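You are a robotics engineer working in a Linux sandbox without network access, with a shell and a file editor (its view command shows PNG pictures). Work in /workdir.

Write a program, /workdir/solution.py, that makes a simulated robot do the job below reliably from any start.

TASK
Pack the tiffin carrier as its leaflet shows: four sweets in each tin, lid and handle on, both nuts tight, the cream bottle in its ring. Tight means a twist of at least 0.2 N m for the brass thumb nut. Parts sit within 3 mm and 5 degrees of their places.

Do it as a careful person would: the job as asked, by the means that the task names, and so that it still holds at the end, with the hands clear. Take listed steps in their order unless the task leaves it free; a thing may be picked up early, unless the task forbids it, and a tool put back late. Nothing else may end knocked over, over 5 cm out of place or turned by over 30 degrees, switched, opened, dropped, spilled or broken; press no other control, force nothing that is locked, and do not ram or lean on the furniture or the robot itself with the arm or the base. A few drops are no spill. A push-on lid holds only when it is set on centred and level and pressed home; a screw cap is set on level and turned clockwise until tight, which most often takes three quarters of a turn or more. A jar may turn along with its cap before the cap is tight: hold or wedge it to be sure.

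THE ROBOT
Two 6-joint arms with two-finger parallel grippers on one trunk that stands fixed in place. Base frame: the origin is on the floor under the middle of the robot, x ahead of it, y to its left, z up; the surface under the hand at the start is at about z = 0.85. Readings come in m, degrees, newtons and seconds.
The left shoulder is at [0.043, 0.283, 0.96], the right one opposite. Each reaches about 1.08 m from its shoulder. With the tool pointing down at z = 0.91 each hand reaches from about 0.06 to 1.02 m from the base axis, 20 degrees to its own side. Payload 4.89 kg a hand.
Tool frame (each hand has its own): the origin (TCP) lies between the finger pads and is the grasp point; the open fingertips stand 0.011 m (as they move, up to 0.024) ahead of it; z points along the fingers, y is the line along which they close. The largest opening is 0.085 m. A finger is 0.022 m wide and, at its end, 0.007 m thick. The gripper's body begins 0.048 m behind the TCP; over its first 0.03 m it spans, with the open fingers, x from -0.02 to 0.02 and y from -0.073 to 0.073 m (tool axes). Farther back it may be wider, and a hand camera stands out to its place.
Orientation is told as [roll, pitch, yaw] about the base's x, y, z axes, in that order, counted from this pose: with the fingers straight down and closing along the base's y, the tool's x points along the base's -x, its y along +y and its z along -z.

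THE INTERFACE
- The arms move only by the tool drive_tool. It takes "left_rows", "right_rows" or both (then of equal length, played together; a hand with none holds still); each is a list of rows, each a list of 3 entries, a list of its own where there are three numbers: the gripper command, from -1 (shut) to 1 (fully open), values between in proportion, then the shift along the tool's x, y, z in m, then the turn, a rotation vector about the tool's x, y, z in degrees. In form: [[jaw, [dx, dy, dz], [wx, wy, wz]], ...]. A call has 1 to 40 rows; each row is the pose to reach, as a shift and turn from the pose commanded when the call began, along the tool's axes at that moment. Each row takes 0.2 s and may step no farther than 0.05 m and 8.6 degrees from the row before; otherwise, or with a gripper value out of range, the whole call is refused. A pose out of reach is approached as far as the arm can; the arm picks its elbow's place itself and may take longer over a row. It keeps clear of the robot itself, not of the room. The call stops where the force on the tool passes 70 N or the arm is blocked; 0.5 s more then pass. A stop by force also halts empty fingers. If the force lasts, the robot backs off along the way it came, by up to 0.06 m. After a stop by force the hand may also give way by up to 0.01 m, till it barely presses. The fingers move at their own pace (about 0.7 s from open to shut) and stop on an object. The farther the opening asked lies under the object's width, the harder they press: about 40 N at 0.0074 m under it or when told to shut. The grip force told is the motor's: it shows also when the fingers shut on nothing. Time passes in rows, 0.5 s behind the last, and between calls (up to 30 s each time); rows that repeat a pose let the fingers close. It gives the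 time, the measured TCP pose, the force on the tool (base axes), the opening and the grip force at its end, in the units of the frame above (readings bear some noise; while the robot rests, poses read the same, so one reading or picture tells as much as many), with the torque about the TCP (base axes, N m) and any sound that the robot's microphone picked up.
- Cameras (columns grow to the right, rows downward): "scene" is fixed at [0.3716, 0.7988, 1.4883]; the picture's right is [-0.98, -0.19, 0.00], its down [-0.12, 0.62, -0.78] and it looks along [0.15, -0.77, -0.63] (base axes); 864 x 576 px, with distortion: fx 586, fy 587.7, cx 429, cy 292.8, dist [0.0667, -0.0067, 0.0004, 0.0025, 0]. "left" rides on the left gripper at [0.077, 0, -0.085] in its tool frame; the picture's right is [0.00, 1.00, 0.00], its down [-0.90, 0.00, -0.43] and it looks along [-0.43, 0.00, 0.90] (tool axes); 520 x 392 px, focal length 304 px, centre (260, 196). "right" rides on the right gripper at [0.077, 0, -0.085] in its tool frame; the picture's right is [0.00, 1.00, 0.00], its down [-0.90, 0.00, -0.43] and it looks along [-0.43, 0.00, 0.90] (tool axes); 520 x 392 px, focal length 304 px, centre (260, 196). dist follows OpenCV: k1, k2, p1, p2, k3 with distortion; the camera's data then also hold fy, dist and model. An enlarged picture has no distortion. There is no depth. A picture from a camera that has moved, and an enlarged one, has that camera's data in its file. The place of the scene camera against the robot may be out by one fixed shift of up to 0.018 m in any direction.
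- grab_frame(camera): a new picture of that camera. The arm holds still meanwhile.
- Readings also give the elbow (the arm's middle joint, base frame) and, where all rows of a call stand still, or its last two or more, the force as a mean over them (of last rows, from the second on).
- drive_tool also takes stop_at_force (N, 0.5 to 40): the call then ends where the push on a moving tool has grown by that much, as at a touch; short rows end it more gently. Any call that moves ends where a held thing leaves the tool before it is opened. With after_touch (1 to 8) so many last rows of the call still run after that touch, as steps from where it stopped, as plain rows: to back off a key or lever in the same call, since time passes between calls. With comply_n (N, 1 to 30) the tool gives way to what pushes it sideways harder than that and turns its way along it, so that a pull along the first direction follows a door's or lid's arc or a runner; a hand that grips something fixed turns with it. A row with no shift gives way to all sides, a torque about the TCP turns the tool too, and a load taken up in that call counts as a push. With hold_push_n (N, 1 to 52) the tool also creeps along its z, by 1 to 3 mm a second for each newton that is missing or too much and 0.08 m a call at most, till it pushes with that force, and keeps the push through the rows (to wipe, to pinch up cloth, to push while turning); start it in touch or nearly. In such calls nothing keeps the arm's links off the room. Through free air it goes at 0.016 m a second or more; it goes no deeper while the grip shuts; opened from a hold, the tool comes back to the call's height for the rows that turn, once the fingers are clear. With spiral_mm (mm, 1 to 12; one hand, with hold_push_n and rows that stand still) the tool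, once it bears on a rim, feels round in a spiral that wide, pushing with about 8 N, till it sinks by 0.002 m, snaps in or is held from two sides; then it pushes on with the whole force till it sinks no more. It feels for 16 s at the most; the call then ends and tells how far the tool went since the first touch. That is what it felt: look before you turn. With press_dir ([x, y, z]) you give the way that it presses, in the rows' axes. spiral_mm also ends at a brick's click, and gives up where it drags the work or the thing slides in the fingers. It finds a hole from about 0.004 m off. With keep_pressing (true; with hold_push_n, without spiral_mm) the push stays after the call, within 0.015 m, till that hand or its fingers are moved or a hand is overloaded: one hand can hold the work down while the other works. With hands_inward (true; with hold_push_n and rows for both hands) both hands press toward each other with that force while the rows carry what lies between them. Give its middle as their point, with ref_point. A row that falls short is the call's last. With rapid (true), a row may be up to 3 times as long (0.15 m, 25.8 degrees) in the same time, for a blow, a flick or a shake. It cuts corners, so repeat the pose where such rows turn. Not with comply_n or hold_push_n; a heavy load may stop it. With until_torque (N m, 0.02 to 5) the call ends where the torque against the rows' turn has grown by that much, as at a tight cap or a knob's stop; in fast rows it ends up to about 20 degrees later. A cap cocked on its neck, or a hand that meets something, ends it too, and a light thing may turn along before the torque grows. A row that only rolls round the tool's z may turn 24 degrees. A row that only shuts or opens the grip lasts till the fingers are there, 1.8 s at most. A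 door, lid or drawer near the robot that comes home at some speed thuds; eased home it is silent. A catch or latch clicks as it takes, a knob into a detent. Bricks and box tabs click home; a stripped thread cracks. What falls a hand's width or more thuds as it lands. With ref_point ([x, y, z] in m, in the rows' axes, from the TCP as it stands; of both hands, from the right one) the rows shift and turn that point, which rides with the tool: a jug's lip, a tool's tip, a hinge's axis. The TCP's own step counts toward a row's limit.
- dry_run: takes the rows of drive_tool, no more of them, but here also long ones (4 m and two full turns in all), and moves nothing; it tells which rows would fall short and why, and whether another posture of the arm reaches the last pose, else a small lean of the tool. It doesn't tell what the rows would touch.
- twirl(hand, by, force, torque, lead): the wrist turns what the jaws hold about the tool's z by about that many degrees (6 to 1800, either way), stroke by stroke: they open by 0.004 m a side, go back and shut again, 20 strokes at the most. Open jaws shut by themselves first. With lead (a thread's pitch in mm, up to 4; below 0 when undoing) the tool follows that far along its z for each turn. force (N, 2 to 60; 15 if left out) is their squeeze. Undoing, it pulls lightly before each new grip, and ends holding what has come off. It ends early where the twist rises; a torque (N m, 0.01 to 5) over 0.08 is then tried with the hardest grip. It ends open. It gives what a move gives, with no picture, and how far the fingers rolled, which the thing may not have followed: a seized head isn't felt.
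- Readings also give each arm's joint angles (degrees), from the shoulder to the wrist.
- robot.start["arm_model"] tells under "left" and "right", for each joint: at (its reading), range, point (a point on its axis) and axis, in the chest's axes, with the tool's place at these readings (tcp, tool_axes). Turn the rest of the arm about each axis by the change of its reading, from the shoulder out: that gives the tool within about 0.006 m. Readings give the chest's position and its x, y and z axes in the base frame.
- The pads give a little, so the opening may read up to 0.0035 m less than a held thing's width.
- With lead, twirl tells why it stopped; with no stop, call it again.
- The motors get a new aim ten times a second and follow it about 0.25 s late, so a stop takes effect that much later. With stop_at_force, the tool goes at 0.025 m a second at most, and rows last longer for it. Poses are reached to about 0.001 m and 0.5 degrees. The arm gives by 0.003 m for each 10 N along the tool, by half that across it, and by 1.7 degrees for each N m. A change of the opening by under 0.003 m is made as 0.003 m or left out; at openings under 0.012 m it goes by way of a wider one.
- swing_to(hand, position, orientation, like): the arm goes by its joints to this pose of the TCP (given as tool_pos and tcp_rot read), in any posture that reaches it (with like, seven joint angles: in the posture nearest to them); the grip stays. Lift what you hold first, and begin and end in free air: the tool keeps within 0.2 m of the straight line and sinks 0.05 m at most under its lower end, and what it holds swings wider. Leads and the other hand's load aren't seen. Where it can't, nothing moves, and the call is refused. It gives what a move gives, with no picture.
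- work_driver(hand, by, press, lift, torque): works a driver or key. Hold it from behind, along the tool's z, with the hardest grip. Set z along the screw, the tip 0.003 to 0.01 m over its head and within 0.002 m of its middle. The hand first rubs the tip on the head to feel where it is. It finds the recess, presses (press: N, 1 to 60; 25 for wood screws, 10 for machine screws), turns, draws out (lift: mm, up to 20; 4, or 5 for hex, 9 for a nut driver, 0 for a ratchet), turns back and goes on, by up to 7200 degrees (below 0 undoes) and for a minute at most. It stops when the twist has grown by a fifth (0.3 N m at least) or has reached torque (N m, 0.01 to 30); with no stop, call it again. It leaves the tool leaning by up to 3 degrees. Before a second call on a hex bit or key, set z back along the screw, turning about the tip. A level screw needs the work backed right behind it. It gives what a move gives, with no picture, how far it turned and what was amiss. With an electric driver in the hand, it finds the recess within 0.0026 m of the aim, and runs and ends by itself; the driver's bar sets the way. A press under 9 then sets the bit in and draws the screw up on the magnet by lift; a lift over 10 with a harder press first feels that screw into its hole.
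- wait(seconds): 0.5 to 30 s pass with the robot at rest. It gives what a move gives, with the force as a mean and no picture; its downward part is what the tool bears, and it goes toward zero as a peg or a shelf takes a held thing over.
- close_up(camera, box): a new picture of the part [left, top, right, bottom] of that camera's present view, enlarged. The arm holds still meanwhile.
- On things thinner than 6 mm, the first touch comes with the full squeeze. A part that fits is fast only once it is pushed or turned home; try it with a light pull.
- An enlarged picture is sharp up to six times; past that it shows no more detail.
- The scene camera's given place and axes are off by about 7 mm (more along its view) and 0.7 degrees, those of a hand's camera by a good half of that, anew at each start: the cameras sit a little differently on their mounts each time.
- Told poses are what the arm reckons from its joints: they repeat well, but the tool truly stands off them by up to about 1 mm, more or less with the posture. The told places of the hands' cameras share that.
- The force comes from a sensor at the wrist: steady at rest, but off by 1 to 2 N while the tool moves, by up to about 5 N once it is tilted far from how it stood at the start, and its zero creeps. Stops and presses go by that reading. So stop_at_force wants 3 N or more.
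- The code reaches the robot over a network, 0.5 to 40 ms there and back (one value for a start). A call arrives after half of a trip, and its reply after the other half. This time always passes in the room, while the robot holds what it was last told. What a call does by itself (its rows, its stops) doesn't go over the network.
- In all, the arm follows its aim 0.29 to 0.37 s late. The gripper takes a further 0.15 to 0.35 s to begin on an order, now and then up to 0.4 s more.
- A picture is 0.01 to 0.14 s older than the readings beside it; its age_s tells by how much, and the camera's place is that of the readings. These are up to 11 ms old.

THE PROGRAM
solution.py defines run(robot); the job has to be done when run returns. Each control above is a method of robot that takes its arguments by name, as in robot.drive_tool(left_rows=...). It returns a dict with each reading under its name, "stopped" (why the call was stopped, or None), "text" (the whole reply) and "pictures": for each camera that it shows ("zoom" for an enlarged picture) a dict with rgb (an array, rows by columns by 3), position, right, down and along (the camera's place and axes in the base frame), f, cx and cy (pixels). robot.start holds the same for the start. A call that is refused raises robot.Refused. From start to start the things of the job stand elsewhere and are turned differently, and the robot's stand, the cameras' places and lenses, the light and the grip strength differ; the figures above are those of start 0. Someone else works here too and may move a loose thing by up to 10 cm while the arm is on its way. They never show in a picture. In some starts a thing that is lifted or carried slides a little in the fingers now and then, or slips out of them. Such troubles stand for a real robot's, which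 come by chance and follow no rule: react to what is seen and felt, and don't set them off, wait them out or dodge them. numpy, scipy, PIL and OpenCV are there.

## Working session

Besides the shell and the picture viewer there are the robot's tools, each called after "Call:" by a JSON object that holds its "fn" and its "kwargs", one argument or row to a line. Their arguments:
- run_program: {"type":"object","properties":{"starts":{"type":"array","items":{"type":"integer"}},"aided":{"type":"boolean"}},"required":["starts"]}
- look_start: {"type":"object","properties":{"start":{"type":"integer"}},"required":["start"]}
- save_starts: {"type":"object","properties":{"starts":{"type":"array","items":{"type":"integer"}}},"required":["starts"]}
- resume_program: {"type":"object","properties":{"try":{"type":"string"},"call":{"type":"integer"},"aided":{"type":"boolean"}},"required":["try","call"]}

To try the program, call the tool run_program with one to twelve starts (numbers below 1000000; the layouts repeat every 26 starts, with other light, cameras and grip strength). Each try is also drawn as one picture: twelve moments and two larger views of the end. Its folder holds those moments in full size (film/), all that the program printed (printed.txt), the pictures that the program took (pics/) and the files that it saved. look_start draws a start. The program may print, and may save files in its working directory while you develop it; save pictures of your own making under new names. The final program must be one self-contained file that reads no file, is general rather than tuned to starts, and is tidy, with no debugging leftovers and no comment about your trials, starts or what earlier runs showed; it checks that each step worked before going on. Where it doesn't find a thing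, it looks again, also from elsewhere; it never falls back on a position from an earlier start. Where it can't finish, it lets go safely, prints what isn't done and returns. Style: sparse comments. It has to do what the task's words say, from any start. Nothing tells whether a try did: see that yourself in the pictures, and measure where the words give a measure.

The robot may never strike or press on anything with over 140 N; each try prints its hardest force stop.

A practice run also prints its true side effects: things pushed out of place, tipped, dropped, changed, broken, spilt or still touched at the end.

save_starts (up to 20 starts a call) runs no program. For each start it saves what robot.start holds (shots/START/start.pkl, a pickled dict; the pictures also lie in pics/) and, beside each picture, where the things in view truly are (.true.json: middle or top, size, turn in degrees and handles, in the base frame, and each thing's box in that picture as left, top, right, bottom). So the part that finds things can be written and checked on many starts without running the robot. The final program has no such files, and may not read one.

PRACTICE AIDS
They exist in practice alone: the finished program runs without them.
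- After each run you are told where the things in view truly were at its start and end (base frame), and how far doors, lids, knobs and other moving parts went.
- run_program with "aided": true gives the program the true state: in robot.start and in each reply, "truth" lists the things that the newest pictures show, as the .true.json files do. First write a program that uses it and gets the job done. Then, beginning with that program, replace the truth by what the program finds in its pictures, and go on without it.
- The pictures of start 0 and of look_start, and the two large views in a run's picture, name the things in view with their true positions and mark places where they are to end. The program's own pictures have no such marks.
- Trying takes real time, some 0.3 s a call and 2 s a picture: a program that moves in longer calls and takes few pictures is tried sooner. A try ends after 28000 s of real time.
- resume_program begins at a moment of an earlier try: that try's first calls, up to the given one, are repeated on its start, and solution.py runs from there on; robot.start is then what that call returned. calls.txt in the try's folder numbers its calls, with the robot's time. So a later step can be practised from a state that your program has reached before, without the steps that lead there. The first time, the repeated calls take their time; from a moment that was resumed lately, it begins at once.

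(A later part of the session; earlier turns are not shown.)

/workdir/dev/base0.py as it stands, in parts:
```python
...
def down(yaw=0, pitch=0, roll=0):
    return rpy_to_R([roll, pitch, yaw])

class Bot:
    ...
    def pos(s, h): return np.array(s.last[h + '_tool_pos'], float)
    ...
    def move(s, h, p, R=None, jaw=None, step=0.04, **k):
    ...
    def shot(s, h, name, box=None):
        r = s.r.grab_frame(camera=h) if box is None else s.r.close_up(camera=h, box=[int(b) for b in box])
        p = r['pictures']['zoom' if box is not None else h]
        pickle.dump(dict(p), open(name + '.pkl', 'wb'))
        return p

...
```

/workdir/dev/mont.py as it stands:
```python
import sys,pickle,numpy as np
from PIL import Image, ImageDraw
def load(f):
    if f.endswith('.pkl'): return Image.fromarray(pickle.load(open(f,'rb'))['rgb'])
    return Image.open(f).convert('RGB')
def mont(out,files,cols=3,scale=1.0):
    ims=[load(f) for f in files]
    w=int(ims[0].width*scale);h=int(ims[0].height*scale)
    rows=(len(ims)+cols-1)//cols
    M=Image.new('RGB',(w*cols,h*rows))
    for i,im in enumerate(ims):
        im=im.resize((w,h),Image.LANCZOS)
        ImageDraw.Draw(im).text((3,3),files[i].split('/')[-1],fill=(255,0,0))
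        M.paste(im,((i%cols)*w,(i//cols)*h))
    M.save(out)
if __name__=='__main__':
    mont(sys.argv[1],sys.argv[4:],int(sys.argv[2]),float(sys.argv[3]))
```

View /workdir/pics/a.png

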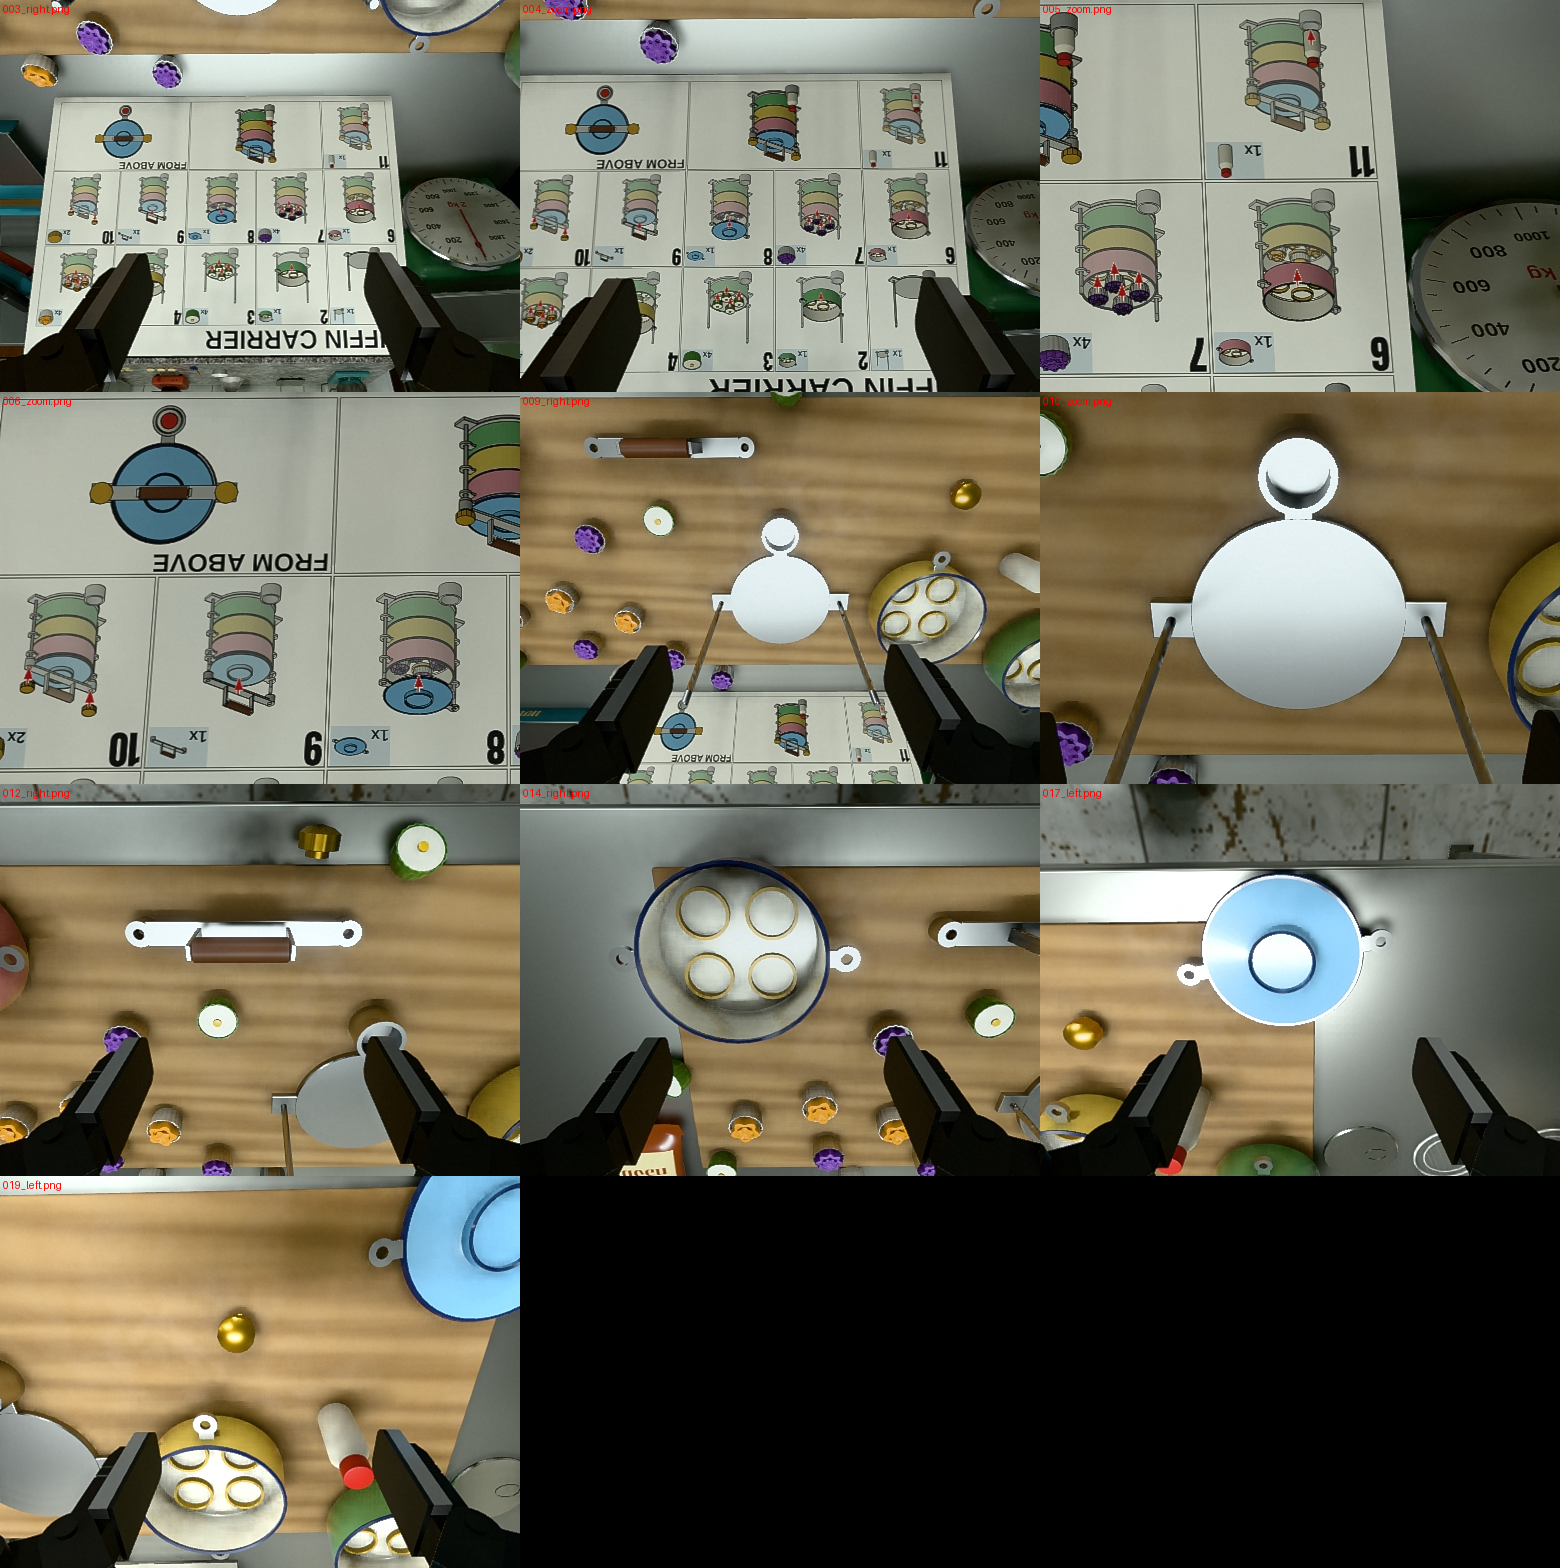

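```bash
cd /workdir; cat >> dev/base0.py <<'EOF'

def backproject(p, uv, z):
    uv = np.asarray(uv, float)
    d = p['along'] + ((uv[..., 0] - p['cx']) / p['f'])[..., None] * p['right'] + ((uv[..., 1] - p['cy']) / p['f'])[..., None] * p['down']
    return p['position'] + d * ((z - p['position'][2]) / d[..., 2])[..., None]

CAM = np.array([0.077, 0, -0.085]); ALONG = np.array([-0.429, 0, 0.903])
def view_pose(X, dist, tilt, yaw):
    R = down(yaw, -(tilt - 25.4))
    return np.array(X) - R @ ALONG * dist - R @ CAM, R

def view(b, h, X, dist, tilt, yaw, name, half=0.03):
    p, R = view_pose(X, dist, tilt, yaw)
    r = b.move(h, p, R)
    b.last = b.r.wait(seconds=0.5)
    print(name, p.round(3), b.pos(h), r['stopped'])
    w = half / dist * 303.5
    b.shot(h, name, [260 - w, 196 - w * 392 / 520, 260 + w, 196 + w * 392 / 520])
EOF
cd dev; python3 -c "
from base0 import *
L=lambda n: pickle.load(open('../runs/003_start0/'+n+'.pkl','rb'))
print('nut',backproject(L('nut'),[236,156],0.872))
print('bottle top',backproject(L('nut'),[357,298],0.93), backproject(L('nut'),[333,238],0.858))
print('nut2',backproject(L('handle'),[319,57],0.862))
print('handle',backproject(L('handle'),[[139,149],[349,149]],0.875))
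print('lid',backproject(L('lid'),[[149,190],[341,156]],0.865))
"
```

```text
nut [0.53198274 0.18188532 0.872     ]
bottle top [0.61323801 0.26388783 0.93      ] [0.61308431 0.26344708 0.858     ]
nut2 [ 0.4263584  -0.08005826  0.862     ]
handle [[ 0.48579477 -0.20539759  0.875     ]
 [ 0.48568257 -0.05599407  0.875     ]]
lid [[0.48160014 0.28105474 0.865     ]
 [0.45323029 0.43041776 0.865     ]]
```

```bash
cd /workdir; cat dev/base0.py > solution.py; cat >> solution.py <<'EOF'

def run(robot):
    b = Bot(robot)
    b.move('left', [0.5, 0.35, 1.15], down(0))
    b.move('right', [0.45, -0.15, 1.15], down(0))
    n2=[0.426,-0.080,0.862]
    view(b,'right',n2,0.22,10,0,'n2a',0.025)
    view(b,'right',n2,0.22,60,60,'n2b',0.025)
    view(b,'right',n2,0.22,65,0,'n2c',0.025)
    view(b,'right',[0.486,-0.13,0.885],0.26,70,0,'ha',0.09)
    view(b,'right',[0.486,-0.19,0.875],0.26,70,0,'hb',0.03)
    view(b,'right',[0.486,-0.13,0.885],0.26,0,0,'hc',0.09)
    view(b,'right',[0.558,-0.153,0.868],0.26,65,0,'coco',0.03)
    view(b,'right',[0.578,-0.233,0.871],0.26,65,0,'flower',0.03)
    view(b,'right',[0.656,-0.291,0.871],0.26,60,0,'gold',0.03)
    view(b,'right',[0.495,-0.359,0.882],0.28,75,0,'pinka',0.095)
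    view(b,'right',[0.495,-0.359,0.882],0.28,0,0,'pinkb',0.095)
    view(b,'right',[0.495,-0.285,0.895],0.28,60,0,'pinkc',0.028)
    b.move('right', [0.5, -0.1, 1.15], down(0))
    view(b,'right',[0.655,-0.094,1.02],0.22,80,0,'roda',0.025)
    view(b,'right',[0.655,-0.02,0.94],0.30,70,0,'framea',0.14)
    view(b,'right',[0.575,-0.02,0.87],0.25,60,0,'ring',0.035)
    b.move('right', [0.5, -0.35, 1.15], down(0))
    view(b,'left',[0.467,0.356,0.87],0.28,75,0,'lida',0.095)
    view(b,'left',[0.467,0.356,0.87],0.28,0,0,'lidb',0.095)
    view(b,'left',[0.532,0.182,0.87],0.22,75,0,'n1a',0.025)
    view(b,'left',[0.532,0.182,0.87],0.22,0,0,'n1b',0.025)
    view(b,'left',[0.613,0.264,0.895],0.26,70,0,'bot',0.06)
    view(b,'left',[0.532,0.182,0.87],0.22,40,0,'n1c',0.025)
EOF
```

```text
(no output)
```

Call:
{"fn": "run_program", "kwargs": {
  "starts": [0]
}}

```text
start 0: the program ran to its end; ended at 73 s after 67 calls; force stops 0; side effects: none; picture: runs/004_start0/film.png
truly, at the start (base frame, m): tiffin frame middle [0.641, -0.02, 0.945], turned -90.0 degrees; green tiffin tin middle [0.745, 0.326, 0.882], turned -3.0 degrees; coconut pudding middle [0.753, -0.393, 0.868], turned 162.0 degrees; coconut pudding middle [0.627, -0.43, 0.864], turned 136.0 degrees; coconut pudding middle [0.558, -0.153, 0.868], turned 10.0 degrees; coconut pudding middle [0.433, -0.014, 0.865], turned -98.0 degrees; yellow tiffin tin middle [0.67, 0.155, 0.882], turned 0.0 degrees; golden yolk sweet middle [0.681, -0.363, 0.871], turned 90.0 degrees; golden yolk sweet middle [0.656, -0.291, 0.871], turned -108.0 degrees; golden yolk sweet middle [0.784, -0.245, 0.867], turned -84.0 degrees; golden yolk sweet middle [0.686, -0.214, 0.871], turned 31.0 degrees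; pink tiffin tin middle [0.495, -0.359, 0.882], turned 90.0 degrees; flower dumpling middle [0.578, -0.233, 0.871], turned -159.0 degrees; flower dumpling middle [0.728, -0.278, 0.871], turned 89.0 degrees; flower dumpling middle [0.788, -0.104, 0.863], turned -104.0 degrees; flower dumpling middle [0.745, -0.165, 0.871], turned 141.0 degrees
truly, at the end (base frame, m): tiffin frame middle [0.641, -0.02, 0.945], turned -90.0 degrees; green tiffin tin middle [0.745, 0.326, 0.882], turned -3.0 degrees; coconut pudding middle [0.753, -0.393, 0.868], turned 162.0 degrees; coconut pudding middle [0.627, -0.43, 0.864], turned 136.0 degrees; coconut pudding middle [0.558, -0.153, 0.868], turned 10.0 degrees; coconut pudding middle [0.433, -0.014, 0.865], turned -98.0 degrees; yellow tiffin tin middle [0.67, 0.155, 0.882], turned 0.0 degrees; golden yolk sweet middle [0.681, -0.363, 0.871], turned 90.0 degrees; golden yolk sweet middle [0.656, -0.291, 0.871], turned -108.0 degrees; golden yolk sweet middle [0.784, -0.245, 0.867], turned -84.0 degrees; golden yolk sweet middle [0.686, -0.214, 0.871], turned 31.0 degrees; pink tiffin tin middle [0.495, -0.359, 0.882], turned 90.0 degrees; flower dumpling middle [0.578, -0.233, 0.871], turned -159.0 degrees; flower dumpling middle [0.728, -0.278, 0.871], turned 89.0 degrees; flower dumpling middle [0.788, -0.104, 0.863], turned -104.0 degrees; flower dumpling middle [0.745, -0.165, 0.871], turned 141.0 degrees
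n2a [ 0.439 -0.08   0.976] [ 0.4397 -0.0798  0.9763] None
n2b [ 0.387 -0.148  0.946] [ 0.3861 -0.1484  0.9461] None
n2c [ 0.34  -0.08   0.938] [ 0.34   -0.0802  0.9385] None
ha [ 0.356 -0.13   0.967] [ 0.3561 -0.1297  0.9678] None
hb [ 0.356 -0.19   0.957] [ 0.356  -0.1899  0.9571] None
hc [ 0.519 -0.13   1.035] [ 0.519  -0.1307  1.0348] None
coco [ 0.436 -0.153  0.961] [ 0.4358 -0.1527  0.9619] None
flower [ 0.456 -0.233  0.964] [ 0.4562 -0.2327  0.9647] None
gold [ 0.543 -0.291  0.975] [ 0.5421 -0.292   0.9748] None
pinka [ 0.339 -0.359  0.958] [ 0.427  -0.3295  0.9652] None
pinkb [ 0.528 -0.359  1.052] [ 0.5275 -0.3592  1.052 ] None
pinkc [ 0.364 -0.285  1.009] [ 0.3637 -0.2847  1.0096] None
roda [ 0.552 -0.094  1.072] [ 0.552  -0.0944  1.072 ] None
framea [ 0.488 -0.02   1.036] [ 0.4877 -0.0204  1.0362] None
ring [ 0.47  -0.02   0.969] [ 0.4701 -0.0205  0.9683] None
lida [0.311 0.356 0.946] [0.3543 0.3548 0.9915] None
lidb [0.5   0.356 1.04 ] [0.4993 0.3562 1.0391] None
n1a [0.434 0.182 0.93 ] [0.4337 0.1818 0.9312] None
n1b [0.565 0.182 0.98 ] [0.5646 0.1817 0.9802] None
bot [0.483 0.264 0.977] [0.4837 0.2641 0.9772] None
n1c [0.487 0.182 0.976] [0.4868 0.1819 0.9759] None
```

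```bash
cd /workdir/runs/004_start0; python3 ../../dev/mont.py ../../pics/a.png 3 1 n2a.pkl n2b.pkl n2c.pkl n1a.pkl n1b.pkl n1c.pkl ha.pkl hb.pkl hc.pkl coco.pkl flower.pkl gold.pkl;  python3 ../../dev/mont.py ../../pics/b.png 3 1 pinka.pkl pinkb.pkl pinkc.pkl roda.pkl framea.pkl ring.pkl lida.pkl lidb.pkl bot.pkl
```

```text
(no output)
```

View /workdir/pics/a.png

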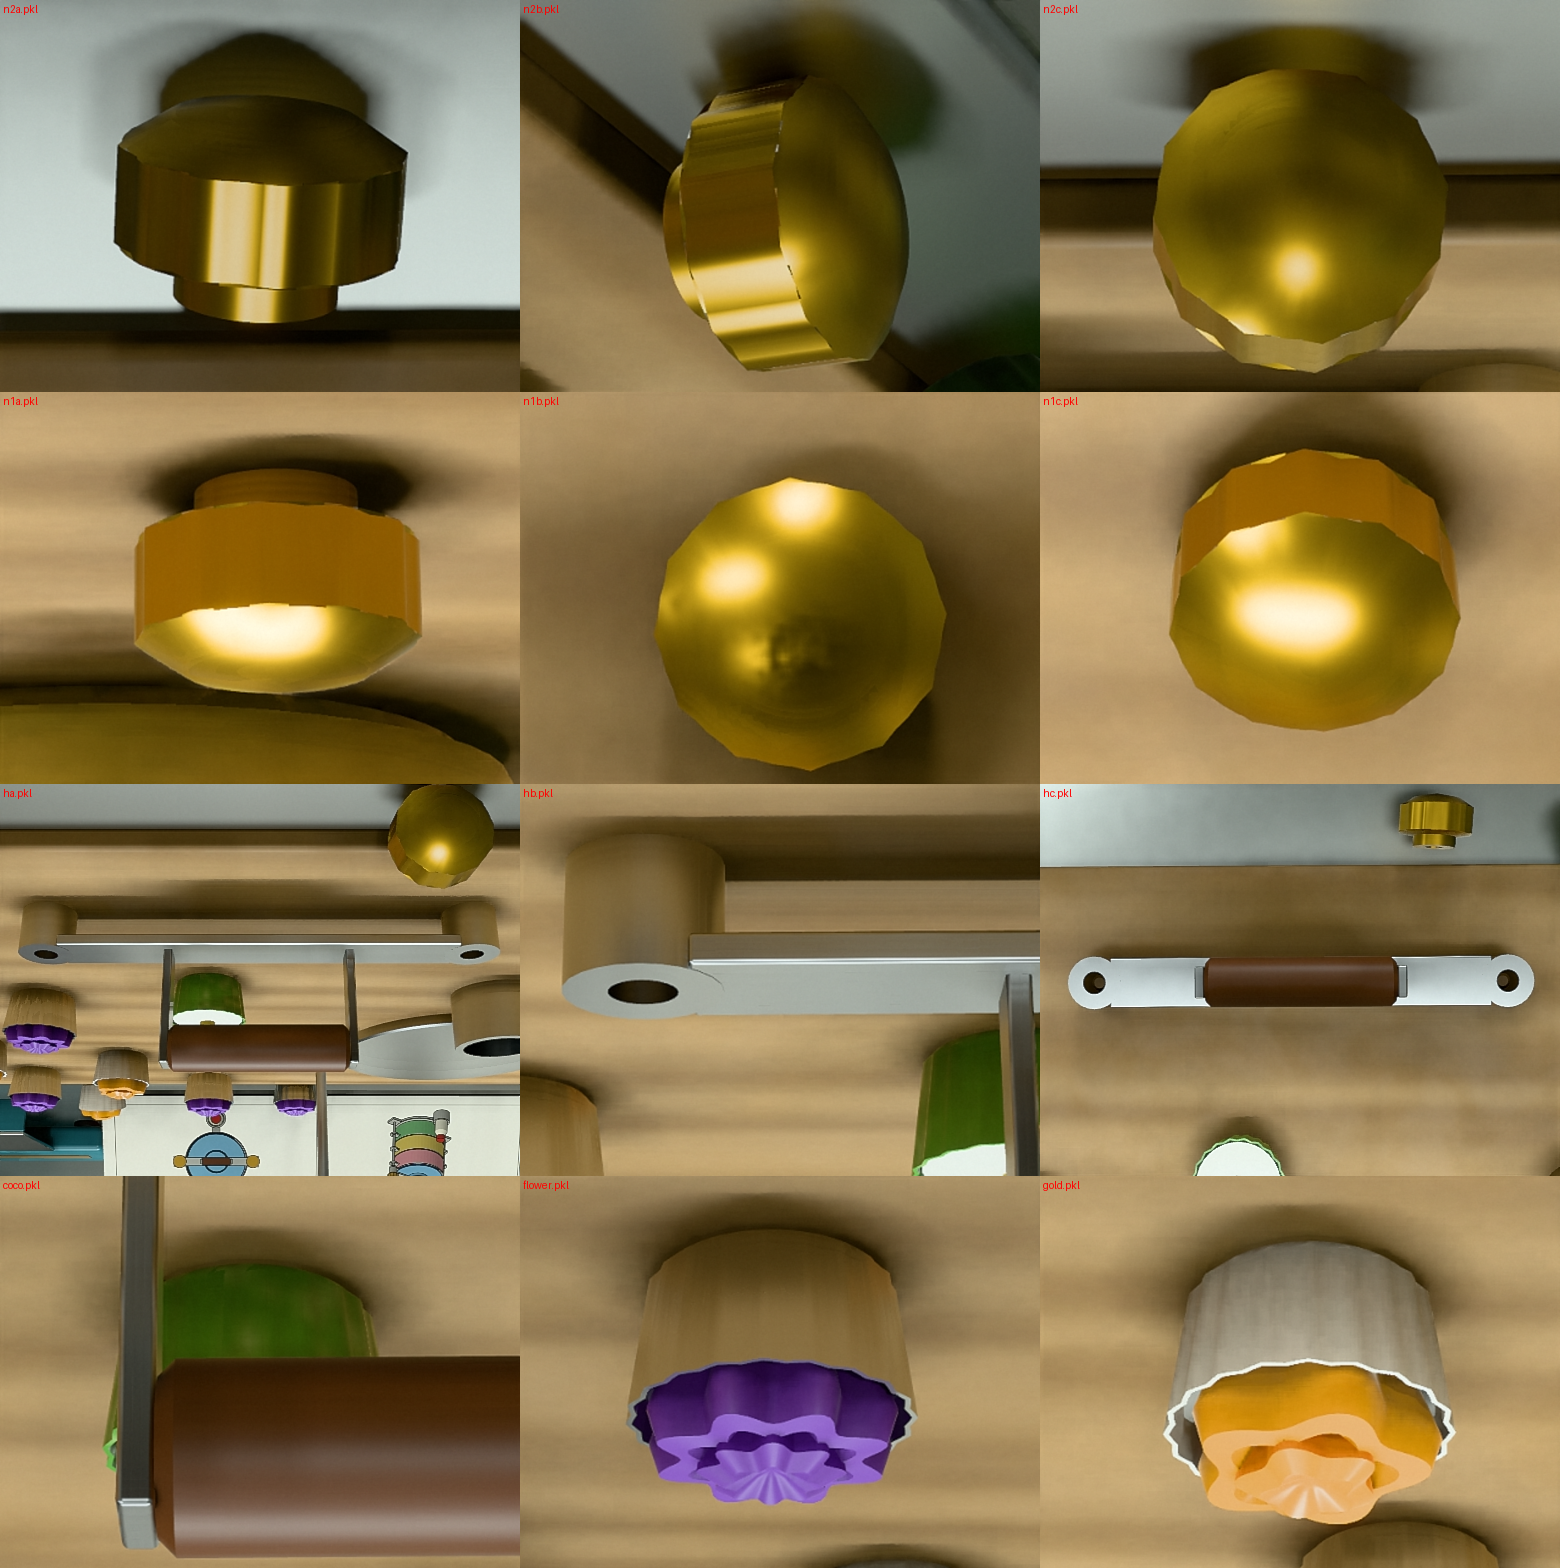

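View /workdir/pics/b.png

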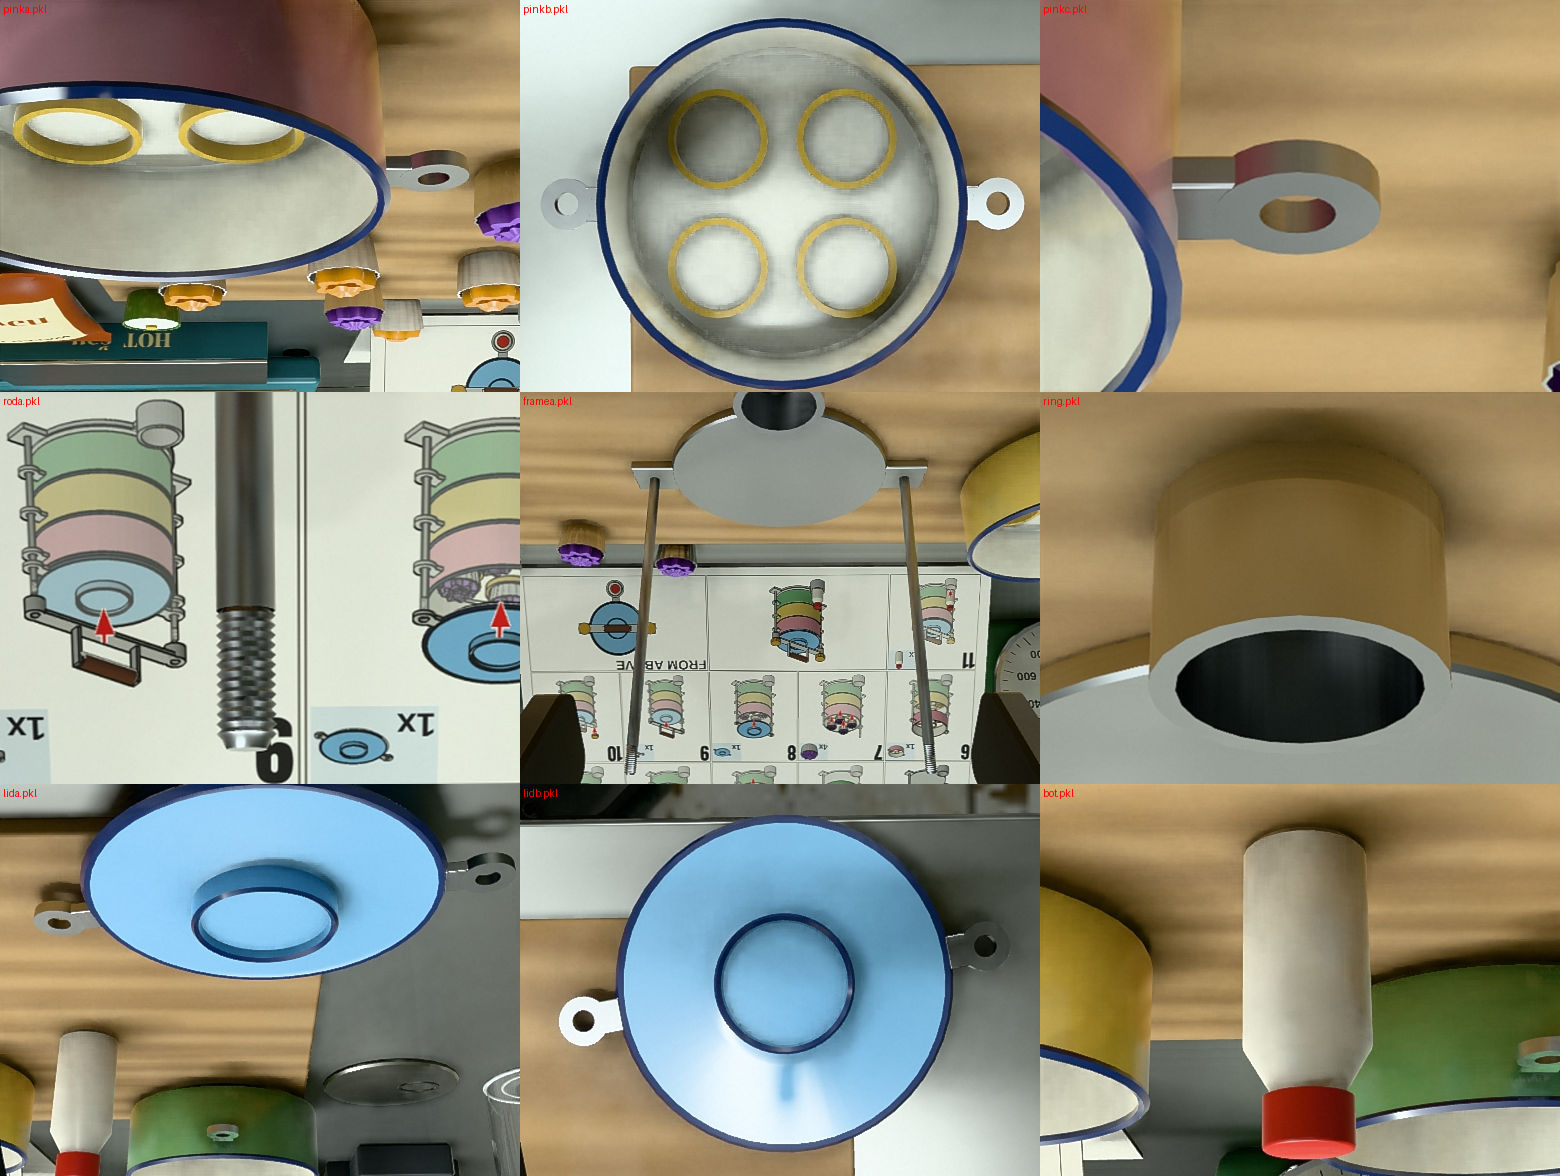

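```bash
cd /workdir; cat dev/base0.py > solution.py; cat >> solution.py <<'EOF'

def both(b, tl, tr, extra=2):
    rows = {}; seg = {}
    for h, t in (('left', tl), ('right', tr)):
        Ra = b.R(h); d = Ra.T @ (t[0] - b.pos(h)); w = Rot.from_matrix(Ra.T @ t[1]).as_rotvec(degrees=True)
        seg[h] = d, w
    n = max(int(max(np.linalg.norm(d) / 0.045, np.linalg.norm(w) / 8.3)) + 1 for d, w in seg.values())
    for h, (d, w) in seg.items():
        rows[h + '_rows'] = [[1.0, (d * min(i, n) / n).tolist(), (w * min(i, n) / n).tolist()] for i in range(1, n + 1 + extra)]
    b.last = b.r.drive_tool(**rows)

def run(robot):
    b = Bot(robot); t0 = time.time()
    T = {t['name']: np.array(t['centre']) for t in robot.start['truth']} if isinstance(robot.start['truth'], list) else {t['name']: np.array(t['centre']) for t in robot.start['truth']['things']}
    both(b, view_pose([0.58, 0.25, 0.85], 0.5, 0, 0), view_pose([0.58, -0.25, 0.85], 0.5, 0, 0), 0)
    for i in range(3):
        print(b.last['time'], b.last['left_tool_pos'], b.last['left_tcp_rot'], b.last['right_tool_pos'], b.last['right_tcp_rot'])
        b.last = robot.wait(seconds=0.5)
    print(view_pose([0.58, 0.25, 0.85], 0.5, 0, 0)[0])
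    for h in ('left', 'right'):
        b.shot(h, 'ov_' + h)
        for i in range(2):
            for j in range(2):
                b.shot(h, f'ov_{h}{i}{j}', [260 * j, 196 * i, 260 * j + 260, 196 * i + 196])
    print('t', time.time() - t0)
    L, Rr = T['yellow tiffin tin'], T['pink tiffin tin']
    for k, (dist, tilt, yaw) in enumerate([(0.33, 25, 0), (0.33, 0, 0), (0.33, 25, 70), (0.33, 25, -70), (0.33, -15, 0), (0.36, 45, 0), (0.42, 25, 0)]):
        both(b, view_pose(L, dist, tilt, -yaw), view_pose(Rr, dist, tilt, yaw))
        print(k, b.last['left_tool_pos'], b.last['right_tool_pos'], view_pose(L, dist, tilt, -yaw)[0], view_pose(Rr, dist, tilt, yaw)[0])
        w = 0.095 / dist * 303.5
        for h in ('left', 'right'):
            b.shot(h, f'cal_{h}{k}', [260 - w, 196 - w * 392 / 520, 260 + w, 196 + w * 392 / 520])
            b.shot(h, f'calf_{h}{k}')
    print('t', time.time() - t0)
EOF
```

```text
(no output)
```

Call:
{"fn": "run_program", "kwargs": {
  "starts": [0,22,23,8],
  "aided": true
}}

```text
start 0: the program ran to its end; ended at 25 s after 49 calls; force stops 0; side effects: none; picture: runs/005_start0/film.png
truly, at the start (base frame, m): tiffin frame middle [0.641, -0.02, 0.945], turned -90.0 degrees; green tiffin tin middle [0.745, 0.326, 0.882], turned -3.0 degrees; coconut pudding middle [0.753, -0.393, 0.868], turned 162.0 degrees; coconut pudding middle [0.627, -0.43, 0.864], turned 136.0 degrees; coconut pudding middle [0.558, -0.153, 0.868], turned 10.0 degrees; coconut pudding middle [0.433, -0.014, 0.865], turned -98.0 degrees; yellow tiffin tin middle [0.67, 0.155, 0.882], turned 0.0 degrees; golden yolk sweet middle [0.681, -0.363, 0.871], turned 90.0 degrees; golden yolk sweet middle [0.656, -0.291, 0.871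], turned -108.0 degrees; golden yolk sweet middle [0.784, -0.245, 0.867], turned -84.0 degrees; golden yolk sweet middle [0.686, -0.214, 0.871], turned 31.0 degrees; pink tiffin tin middle [0.495, -0.359, 0.882], turned 90.0 degrees; flower dumpling middle [0.578, -0.233, 0.871], turned -159.0 degrees; flower dumpling middle [0.728, -0.278, 0.871], turned 89.0 degrees; flower dumpling middle [0.788, -0.104, 0.863], turned -104.0 degrees; flower dumpling middle [0.745, -0.165, 0.871], turned 141.0 degrees
truly, at the end (base frame, m): tiffin frame middle [0.641, -0.02, 0.945], turned -90.0 degrees; green tiffin tin middle [0.745, 0.326, 0.882], turned -3.0 degrees; coconut pudding middle [0.753, -0.393, 0.868], turned 162.0 degrees; coconut pudding middle [0.627, -0.43, 0.864], turned 136.0 degrees; coconut pudding middle [0.558, -0.153, 0.868], turned 10.0 degrees; coconut pudding middle [0.433, -0.014, 0.865], turned -98.0 degrees; yellow tiffin tin middle [0.67, 0.155, 0.882], turned 0.0 degrees; golden yolk sweet middle [0.681, -0.363, 0.871], turned 90.0 degrees; golden yolk sweet middle [0.656, -0.291, 0.871], turned -108.0 degrees; golden yolk sweet middle [0.784, -0.245, 0.867], turned -84.0 degrees; golden yolk sweet middle [0.686, -0.214, 0.871], turned 31.0 degrees; pink tiffin tin middle [0.495, -0.359, 0.882], turned 90.0 degrees; flower dumpling middle [0.578, -0.233, 0.871], turned -159.0 degrees; flower dumpling middle [0.728, -0.278, 0.871], turned 89.0 degrees; flower dumpling middle [0.788, -0.104, 0.863], turned -104.0 degrees; flower dumpling middle [0.745, -0.165, 0.871], turned 141.0 degrees
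1.8 [0.6131, 0.2498, 1.2399] [0.2, 25.3, 0.0] [0.6129, -0.25, 1.2402] [-0.2, 25.4, 0.1]
2.8 [0.6128, 0.2498, 1.2401] [0.2, 25.3, 0.0] [0.6128, -0.25, 1.2403] [-0.1, 25.5, 0.1]
3.9 [0.6128, 0.2498, 1.2401] [0.2, 25.3, 0.0] [0.6128, -0.25, 1.2403] [-0.1, 25.5, 0.1]
[0.61299612 0.25       1.24005097]
t 11.075332164764404
0 [0.6067, 0.1544, 1.0958] [0.4322, -0.3583, 1.0948] [0.60691851 0.155      1.09543559] [ 0.43191851 -0.359       1.09543559]
1 [0.7035, 0.1549, 1.102] [0.5281, -0.3595, 1.1023] [0.70303053 0.155      1.10209773] [ 0.52803053 -0.359       1.10209773]
2 [0.6489, 0.2143, 1.0961] [0.4726, -0.418, 1.0951] [0.64842486 0.21427721 1.09543559] [ 0.47342486 -0.41827721  1.09543559]
3 [0.648, 0.0962, 1.0955] [0.4737, -0.3, 1.0953] [0.64842486 0.09572279 1.09543559] [ 0.47342486 -0.29972279  1.09543559]
4 [0.7241, 0.138, 1.0879] [0.5613, -0.3473, 1.0883] [0.75887053 0.155      1.08604915] [ 0.58387053 -0.359       1.08604915]
5 [0.5156, 0.1546, 1.0822] [0.3417, -0.3586, 1.0823] [0.51651186 0.155      1.08219178] [ 0.34151186 -0.359       1.08219178]
6 [0.5691, 0.155, 1.1769] [0.3939, -0.3589, 1.1772] [0.56887682 0.155      1.17697316] [ 0.39387682 -0.359       1.17697316]
t 45.58204007148743

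start 22: the program ran to its end; ended at 25 s after 49 calls; force stops 0; side effects: none; picture: runs/005_start22/film.png
truly, at the start (base frame, m): tiffin frame middle [0.591, 0.03, 0.945], turned -90.0 degrees; green tiffin tin middle [0.654, 0.4, 0.882], turned -49.0 degrees; coconut pudding middle [0.551, -0.31, 0.868], turned 37.0 degrees; coconut pudding middle [0.561, -0.363, 0.868], turned -5.0 degrees; coconut pudding middle [0.567, -0.181, 0.868], turned 124.0 degrees; coconut pudding middle [0.553, -0.113, 0.868], turned -83.0 degrees; yellow tiffin tin middle [0.62, 0.205, 0.882], turned 0.0 degrees; golden yolk sweet middle [0.631, -0.313, 0.871], turned 90.0 degrees; golden yolk sweet middle [0.631, -0.247, 0.871], turned 107.0 degrees; golden yolk sweet middle [0.631, -0.181, 0.871], turned 124.0 degrees; golden yolk sweet middle [0.669, -0.108, 0.871], turned -29.0 degrees; pink tiffin tin middle [0.418, -0.302, 0.882], turned -65.0 degrees; flower dumpling middle [0.695, -0.313, 0.871], turned 90.0 degrees; flower dumpling middle [0.695, -0.247, 0.871], turned 107.0 degrees; flower dumpling middle [0.695, -0.181, 0.871], turned 124.0 degrees; flower dumpling middle [0.74, -0.104, 0.863], turned 4.0 degrees
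truly, at the end (base frame, m): tiffin frame middle [0.591, 0.03, 0.945], turned -90.0 degrees; green tiffin tin middle [0.654, 0.4, 0.882], turned -49.0 degrees; coconut pudding middle [0.551, -0.31, 0.868], turned 37.0 degrees; coconut pudding middle [0.561, -0.363, 0.868], turned -5.0 degrees; coconut pudding middle [0.567, -0.181, 0.868], turned 124.0 degrees; coconut pudding middle [0.553, -0.113, 0.868], turned -83.0 degrees; yellow tiffin tin middle [0.62, 0.205, 0.882], turned 0.0 degrees; golden yolk sweet middle [0.631, -0.313, 0.871], turned 90.0 degrees; golden yolk sweet middle [0.631, -0.247, 0.871], turned 107.0 degrees; golden yolk sweet middle [0.631, -0.181, 0.871], turned 124.0 degrees; golden yolk sweet middle [0.669, -0.108, 0.871], turned -29.0 degrees; pink tiffin tin middle [0.418, -0.302, 0.882], turned -65.0 degrees; flower dumpling middle [0.695, -0.313, 0.871], turned 90.0 degrees; flower dumpling middle [0.695, -0.247, 0.871], turned 107.0 degrees; flower dumpling middle [0.695, -0.181, 0.871], turned 124.0 degrees; flower dumpling middle [0.74, -0.104, 0.863], turned 4.0 degrees
2.4 [0.6122, 0.2507, 1.2411] [0.0, 25.1, -0.1] [0.6117, -0.25, 1.241] [-0.2, 25.3, 0.1]
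3.4 [0.6121, 0.2506, 1.2411] [0.0, 25.1, -0.1] [0.6116, -0.25, 1.2411] [-0.2, 25.3, 0.1]
4.4 [0.612, 0.2506, 1.2411] [0.0, 25.1, -0.1] [0.6116, -0.25, 1.2411] [-0.2, 25.3, 0.1]
[0.61299612 0.25       1.24005097]
t 10.912763357162476
0 [0.5572, 0.2041, 1.0951] [0.3556, -0.3015, 1.0954] [0.55691851 0.205      1.09543559] [ 0.35491851 -0.302       1.09543559]
1 [0.6535, 0.2052, 1.1015] [0.451, -0.3016, 1.1017] [0.65303053 0.205      1.10209773] [ 0.45103053 -0.302       1.10209773]
2 [0.5984, 0.2645, 1.0956] [0.3965, -0.3618, 1.096] [0.59842486 0.26427721 1.09543559] [ 0.39642486 -0.36127721  1.09543559]
3 [0.5978, 0.1454, 1.0952] [0.3966, -0.2426, 1.0951] [0.59842486 0.14572279 1.09543559] [ 0.39642486 -0.24272279  1.09543559]
4 [0.6998, 0.2002, 1.0873] [0.5067, -0.3019, 1.086] [0.70887053 0.205      1.08604915] [ 0.50687053 -0.302       1.08604915]
5 [0.4658, 0.2051, 1.0826] [0.2647, -0.3022, 1.0825] [0.46651186 0.205      1.08219178] [ 0.26451186 -0.302       1.08219178]
6 [0.5194, 0.2049, 1.1763] [0.3171, -0.3025, 1.1771] [0.51887682 0.205      1.17697316] [ 0.31687682 -0.302       1.17697316]
t 44.86476731300354

start 23: the program ran to its end; ended at 23 s after 49 calls; force stops 0; side effects: none; picture: runs/005_start23/film.png
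truly, at the start (base frame, m): tiffin frame middle [0.691, -0.02, 0.945], turned -90.0 degrees; green tiffin tin middle [0.776, 0.368, 0.882], turned 142.0 degrees; coconut pudding middle [0.709, -0.419, 0.868], turned 163.0 degrees; coconut pudding middle [0.654, -0.397, 0.868], turned 85.0 degrees; coconut pudding middle [0.493, -0.217, 0.868], turned -171.0 degrees; coconut pudding middle [0.563, -0.005, 0.868], turned 80.0 degrees; yellow tiffin tin middle [0.72, 0.155, 0.882], turned 0.0 degrees; golden yolk sweet middle [0.731, -0.363, 0.871], turned 90.0 degrees; golden yolk sweet middle [0.731, -0.297, 0.871], turned 107.0 degrees; golden yolk sweet middle [0.731, -0.231, 0.871], turned 124.0 degrees; golden yolk sweet middle [0.731, -0.165, 0.871], turned 141.0 degrees; pink tiffin tin middle [0.558, -0.335, 0.882], turned -90.0 degrees; flower dumpling middle [0.798, -0.402, 0.871], turned -152.0 degrees; flower dumpling middle [0.795, -0.297, 0.871], turned 107.0 degrees; flower dumpling middle [0.795, -0.231, 0.871], turned 124.0 degrees; flower dumpling middle [0.831, -0.17, 0.867], turned -82.0 degrees
truly, at the end (base frame, m): tiffin frame middle [0.691, -0.02, 0.945], turned -90.0 degrees; green tiffin tin middle [0.776, 0.368, 0.882], turned 142.0 degrees; coconut pudding middle [0.709, -0.419, 0.868], turned 163.0 degrees; coconut pudding middle [0.654, -0.397, 0.868], turned 85.0 degrees; coconut pudding middle [0.493, -0.217, 0.868], turned -171.0 degrees; coconut pudding middle [0.563, -0.005, 0.868], turned 80.0 degrees; yellow tiffin tin middle [0.72, 0.155, 0.882], turned 0.0 degrees; golden yolk sweet middle [0.731, -0.363, 0.871], turned 90.0 degrees; golden yolk sweet middle [0.731, -0.297, 0.871], turned 107.0 degrees; golden yolk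 sweet middle [0.731, -0.231, 0.871], turned 124.0 degrees; golden yolk sweet middle [0.731, -0.165, 0.871], turned 141.0 degrees; pink tiffin tin middle [0.558, -0.335, 0.882], turned -90.0 degrees; flower dumpling middle [0.798, -0.402, 0.871], turned -152.0 degrees; flower dumpling middle [0.795, -0.297, 0.871], turned 107.0 degrees; flower dumpling middle [0.795, -0.231, 0.871], turned 124.0 degrees; flower dumpling middle [0.831, -0.17, 0.867], turned -82.0 degrees
1.9 [0.6138, 0.2499, 1.2393] [0.0, 25.6, 0.3] [0.6139, -0.2505, 1.2397] [0.0, 25.4, 0.2]
2.9 [0.6129, 0.2498, 1.2397] [0.1, 25.6, 0.2] [0.6127, -0.2504, 1.2404] [0.0, 25.4, 0.1]
3.9 [0.6129, 0.2499, 1.2397] [0.1, 25.6, 0.2] [0.6127, -0.2503, 1.2404] [0.0, 25.4, 0.1]
[0.61299612 0.25       1.24005097]
t 10.379778385162354
0 [0.6569, 0.1548, 1.096] [0.4953, -0.3347, 1.0954] [0.65691851 0.155      1.09543559] [ 0.49491851 -0.335       1.09543559]
1 [0.7407, 0.1549, 1.1008] [0.5914, -0.3345, 1.1013] [0.75303053 0.155      1.10209773] [ 0.59103053 -0.335       1.10209773]
2 [0.6977, 0.2144, 1.0956] [0.5358, -0.3946, 1.0961] [0.69842486 0.21427721 1.09543559] [ 0.53642486 -0.39427721  1.09543559]
3 [0.6982, 0.0955, 1.0952] [0.5366, -0.2756, 1.0952] [0.69842486 0.09572279 1.09543559] [ 0.53642486 -0.27572279  1.09543559]
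4 [0.7553, 0.1272, 1.0899] [0.6025, -0.3119, 1.0899] [0.80887053 0.155      1.08604915] [ 0.64687053 -0.335       1.08604915]
5 [0.5656, 0.1539, 1.0825] [0.4044, -0.3355, 1.0814] [0.56651186 0.155      1.08219178] [ 0.40451186 -0.335       1.08219178]
6 [0.6193, 0.1554, 1.177] [0.4571, -0.3346, 1.1773] [0.61887682 0.155      1.17697316] [ 0.45687682 -0.335       1.17697316]
t 41.395912647247314

start 8: the program ran to its end; ended at 25 s after 49 calls; force stops 0; side effects: none; picture: runs/005_start8/film.png
truly, at the start (base frame, m): tiffin frame middle [0.541, -0.02, 0.945], turned -90.0 degrees; green tiffin tin middle [0.577, 0.334, 0.882], turned 112.0 degrees; coconut pudding middle [0.511, -0.315, 0.868], turned 76.0 degrees; coconut pudding middle [0.531, -0.428, 0.865], turned 43.0 degrees; coconut pudding middle [0.33, -0.159, 0.865], turned 44.0 degrees; coconut pudding middle [0.439, -0.173, 0.868], turned 85.0 degrees; yellow tiffin tin middle [0.57, 0.155, 0.882], turned 0.0 degrees; golden yolk sweet middle [0.581, -0.363, 0.871], turned 90.0 degrees; golden yolk sweet middle [0.581, -0.297, 0.871], turned 107.0 degrees; golden yolk sweet middle [0.585, -0.151, 0.871], turned -122.0 degrees; golden yolk sweet middle [0.664, -0.098, 0.871], turned -51.0 degrees; pink tiffin tin middle [0.408, -0.335, 0.882], turned -90.0 degrees; flower dumpling middle [0.645, -0.363, 0.871], turned 90.0 degrees; flower dumpling middle [0.72, -0.316, 0.863], turned 106.0 degrees; flower dumpling middle [0.552, -0.228, 0.871], turned -164.0 degrees; flower dumpling middle [0.645, -0.165, 0.871], turned 141.0 degrees
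truly, at the end (base frame, m): tiffin frame middle [0.541, -0.02, 0.945], turned -90.0 degrees; green tiffin tin middle [0.577, 0.334, 0.882], turned 112.0 degrees; coconut pudding middle [0.511, -0.315, 0.868], turned 76.0 degrees; coconut pudding middle [0.531, -0.428, 0.865], turned 43.0 degrees; coconut pudding middle [0.33, -0.159, 0.865], turned 44.0 degrees; coconut pudding middle [0.439, -0.173, 0.868], turned 85.0 degrees; yellow tiffin tin middle [0.57, 0.155, 0.882], turned 0.0 degrees; golden yolk sweet middle [0.581, -0.363, 0.871], turned 90.0 degrees; golden yolk sweet middle [0.581, -0.297, 0.871], turned 107.0 degrees; golden yolk sweet middle [0.585, -0.151, 0.871], turned -122.0 degrees; golden yolk sweet middle [0.664, -0.098, 0.871], turned -51.0 degrees; pink tiffin tin middle [0.408, -0.335, 0.882], turned -90.0 degrees; flower dumpling middle [0.645, -0.363, 0.871], turned 90.0 degrees; flower dumpling middle [0.72, -0.316, 0.863], turned 106.0 degrees; flower dumpling middle [0.552, -0.228, 0.871], turned -164.0 degrees; flower dumpling middle [0.645, -0.165, 0.871], turned 141.0 degrees
2.0 [0.6132, 0.2498, 1.2401] [0.1, 25.1, 0.0] [0.6132, -0.2502, 1.2401] [-0.1, 25.1, 0.1]
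3.0 [0.6129, 0.2495, 1.2401] [0.1, 25.1, 0.0] [0.6131, -0.2503, 1.2401] [-0.1, 25.1, 0.0]
4.0 [0.6129, 0.2495, 1.2401] [0.1, 25.1, 0.0] [0.6131, -0.2503, 1.2401] [-0.1, 25.1, 0.0]
[0.61299612 0.25       1.24005097]
t 9.801186323165894
0 [0.5061, 0.1551, 1.0958] [0.3435, -0.3341, 1.0967] [0.50691851 0.155      1.09543559] [ 0.34491851 -0.335       1.09543559]
1 [0.6031, 0.155, 1.103] [0.4416, -0.3349, 1.1014] [0.60303053 0.155      1.10209773] [ 0.44103053 -0.335       1.10209773]
2 [0.5486, 0.2149, 1.0955] [0.3869, -0.3948, 1.096] [0.54842486 0.21427721 1.09543559] [ 0.38642486 -0.39427721  1.09543559]
3 [0.5482, 0.0954, 1.0951] [0.3861, -0.2754, 1.0953] [0.54842486 0.09572279 1.09543559] [ 0.38642486 -0.27572279  1.09543559]
4 [0.6588, 0.1556, 1.0861] [0.4968, -0.3352, 1.0862] [0.65887053 0.155      1.08604915] [ 0.49687053 -0.335       1.08604915]
5 [0.4168, 0.154, 1.0816] [0.2552, -0.3354, 1.0831] [0.41651186 0.155      1.08219178] [ 0.25451186 -0.335       1.08219178]
6 [0.4682, 0.1547, 1.1776] [0.3076, -0.3354, 1.176] [0.46887682 0.155      1.17697316] [ 0.30687682 -0.335       1.17697316]
t 41.50006461143494
```

```bash
ls /workdir/runs
```

```text
003_start0
004_start0
005_start0
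005_start22
005_start23
005_start8
```

```bash
cd /workdir/runs; python3 ../dev/mont.py ../pics/a.png 4 0.9 005_start{0,22,23,8}/ov_{right,left}.pkl 005_start0/cal_right{0,1,2,5}.pkl 005_start22/cal_left{0,1,2,5}.pkl; python3 -c "
import pickle,numpy as np
for s in [0,22,23,8]:
    f=pickle.load(open(f'005_start{s}/ov_right.pkl','rb'))
    print(f['f'],f['cx'],f['cy'])
    for i in range(2):
        for j in range(2):
            z=pickle.load(open(f'005_start{s}/ov_right{i}{j}.pkl','rb'))
            print(s,i,j,z['f'],z['cx'],z['cy'],z['rgb'].mean((0,1)).round(1),f['rgb'][196*i:196*i+196,260*j:260*j+260].mean((0,1)).round(1))
"
```

```text
303.5 260.0 196.0
0 0 0 607.0 520.0 392.0 [166.2 173.2 162.8] [133.8 139.6 130.9]
0 0 1 607.0 0.0 392.0 [115.7 109.7  88.9] [95.8 90.5 72.5]
0 1 0 607.0 520.0 0.0 [119.5 117.9 102.8] [103.9 102.3  88.9]
0 1 1 607.0 0.0 0.0 [134.2 127.1 106. ] [123.  116.6  97.4]
303.5 260.0 196.0
22 0 0 607.0 520.0 392.0 [199.4 189.9 173. ] [220.3 211.4 195.2]
22 0 1 607.0 0.0 392.0 [158.9 134.8 104.3] [152.9 128.9  98.3]
22 1 0 607.0 520.0 0.0 [140.9 130.  115.3] [139.4 128.8 114.2]
22 1 1 607.0 0.0 0.0 [146.9 131.5 112.1] [170.5 153.6 132.5]
303.5 260.0 196.0
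23 0 0 607.0 520.0 392.0 [176.9 184.7 178.2] [146.3 153.6 147.8]
23 0 1 607.0 0.0 392.0 [118.7 116.5 101.4] [102.1 100.1  86.4]
23 1 0 607.0 520.0 0.0 [154.8 149.1 132.4] [128.1 124.  109.1]
23 1 1 607.0 0.0 0.0 [162.5 147.5 119.5] [145.7 132.7 106.8]
303.5 260.0 196.0
8 0 0 607.0 520.0 392.0 [158.8 161.4 149.7] [168.2 170.4 159. ]
8 0 1 607.0 0.0 392.0 [147.1 132.2 102.2] [119.3 105.8  78. ]
8 1 0 607.0 520.0 0.0 [113.7 115.5 105.8] [121.7 123.3 113.2]
8 1 1 607.0 0.0 0.0 [135.7 133.5 119.4] [141.3 138.7 124. ]
```

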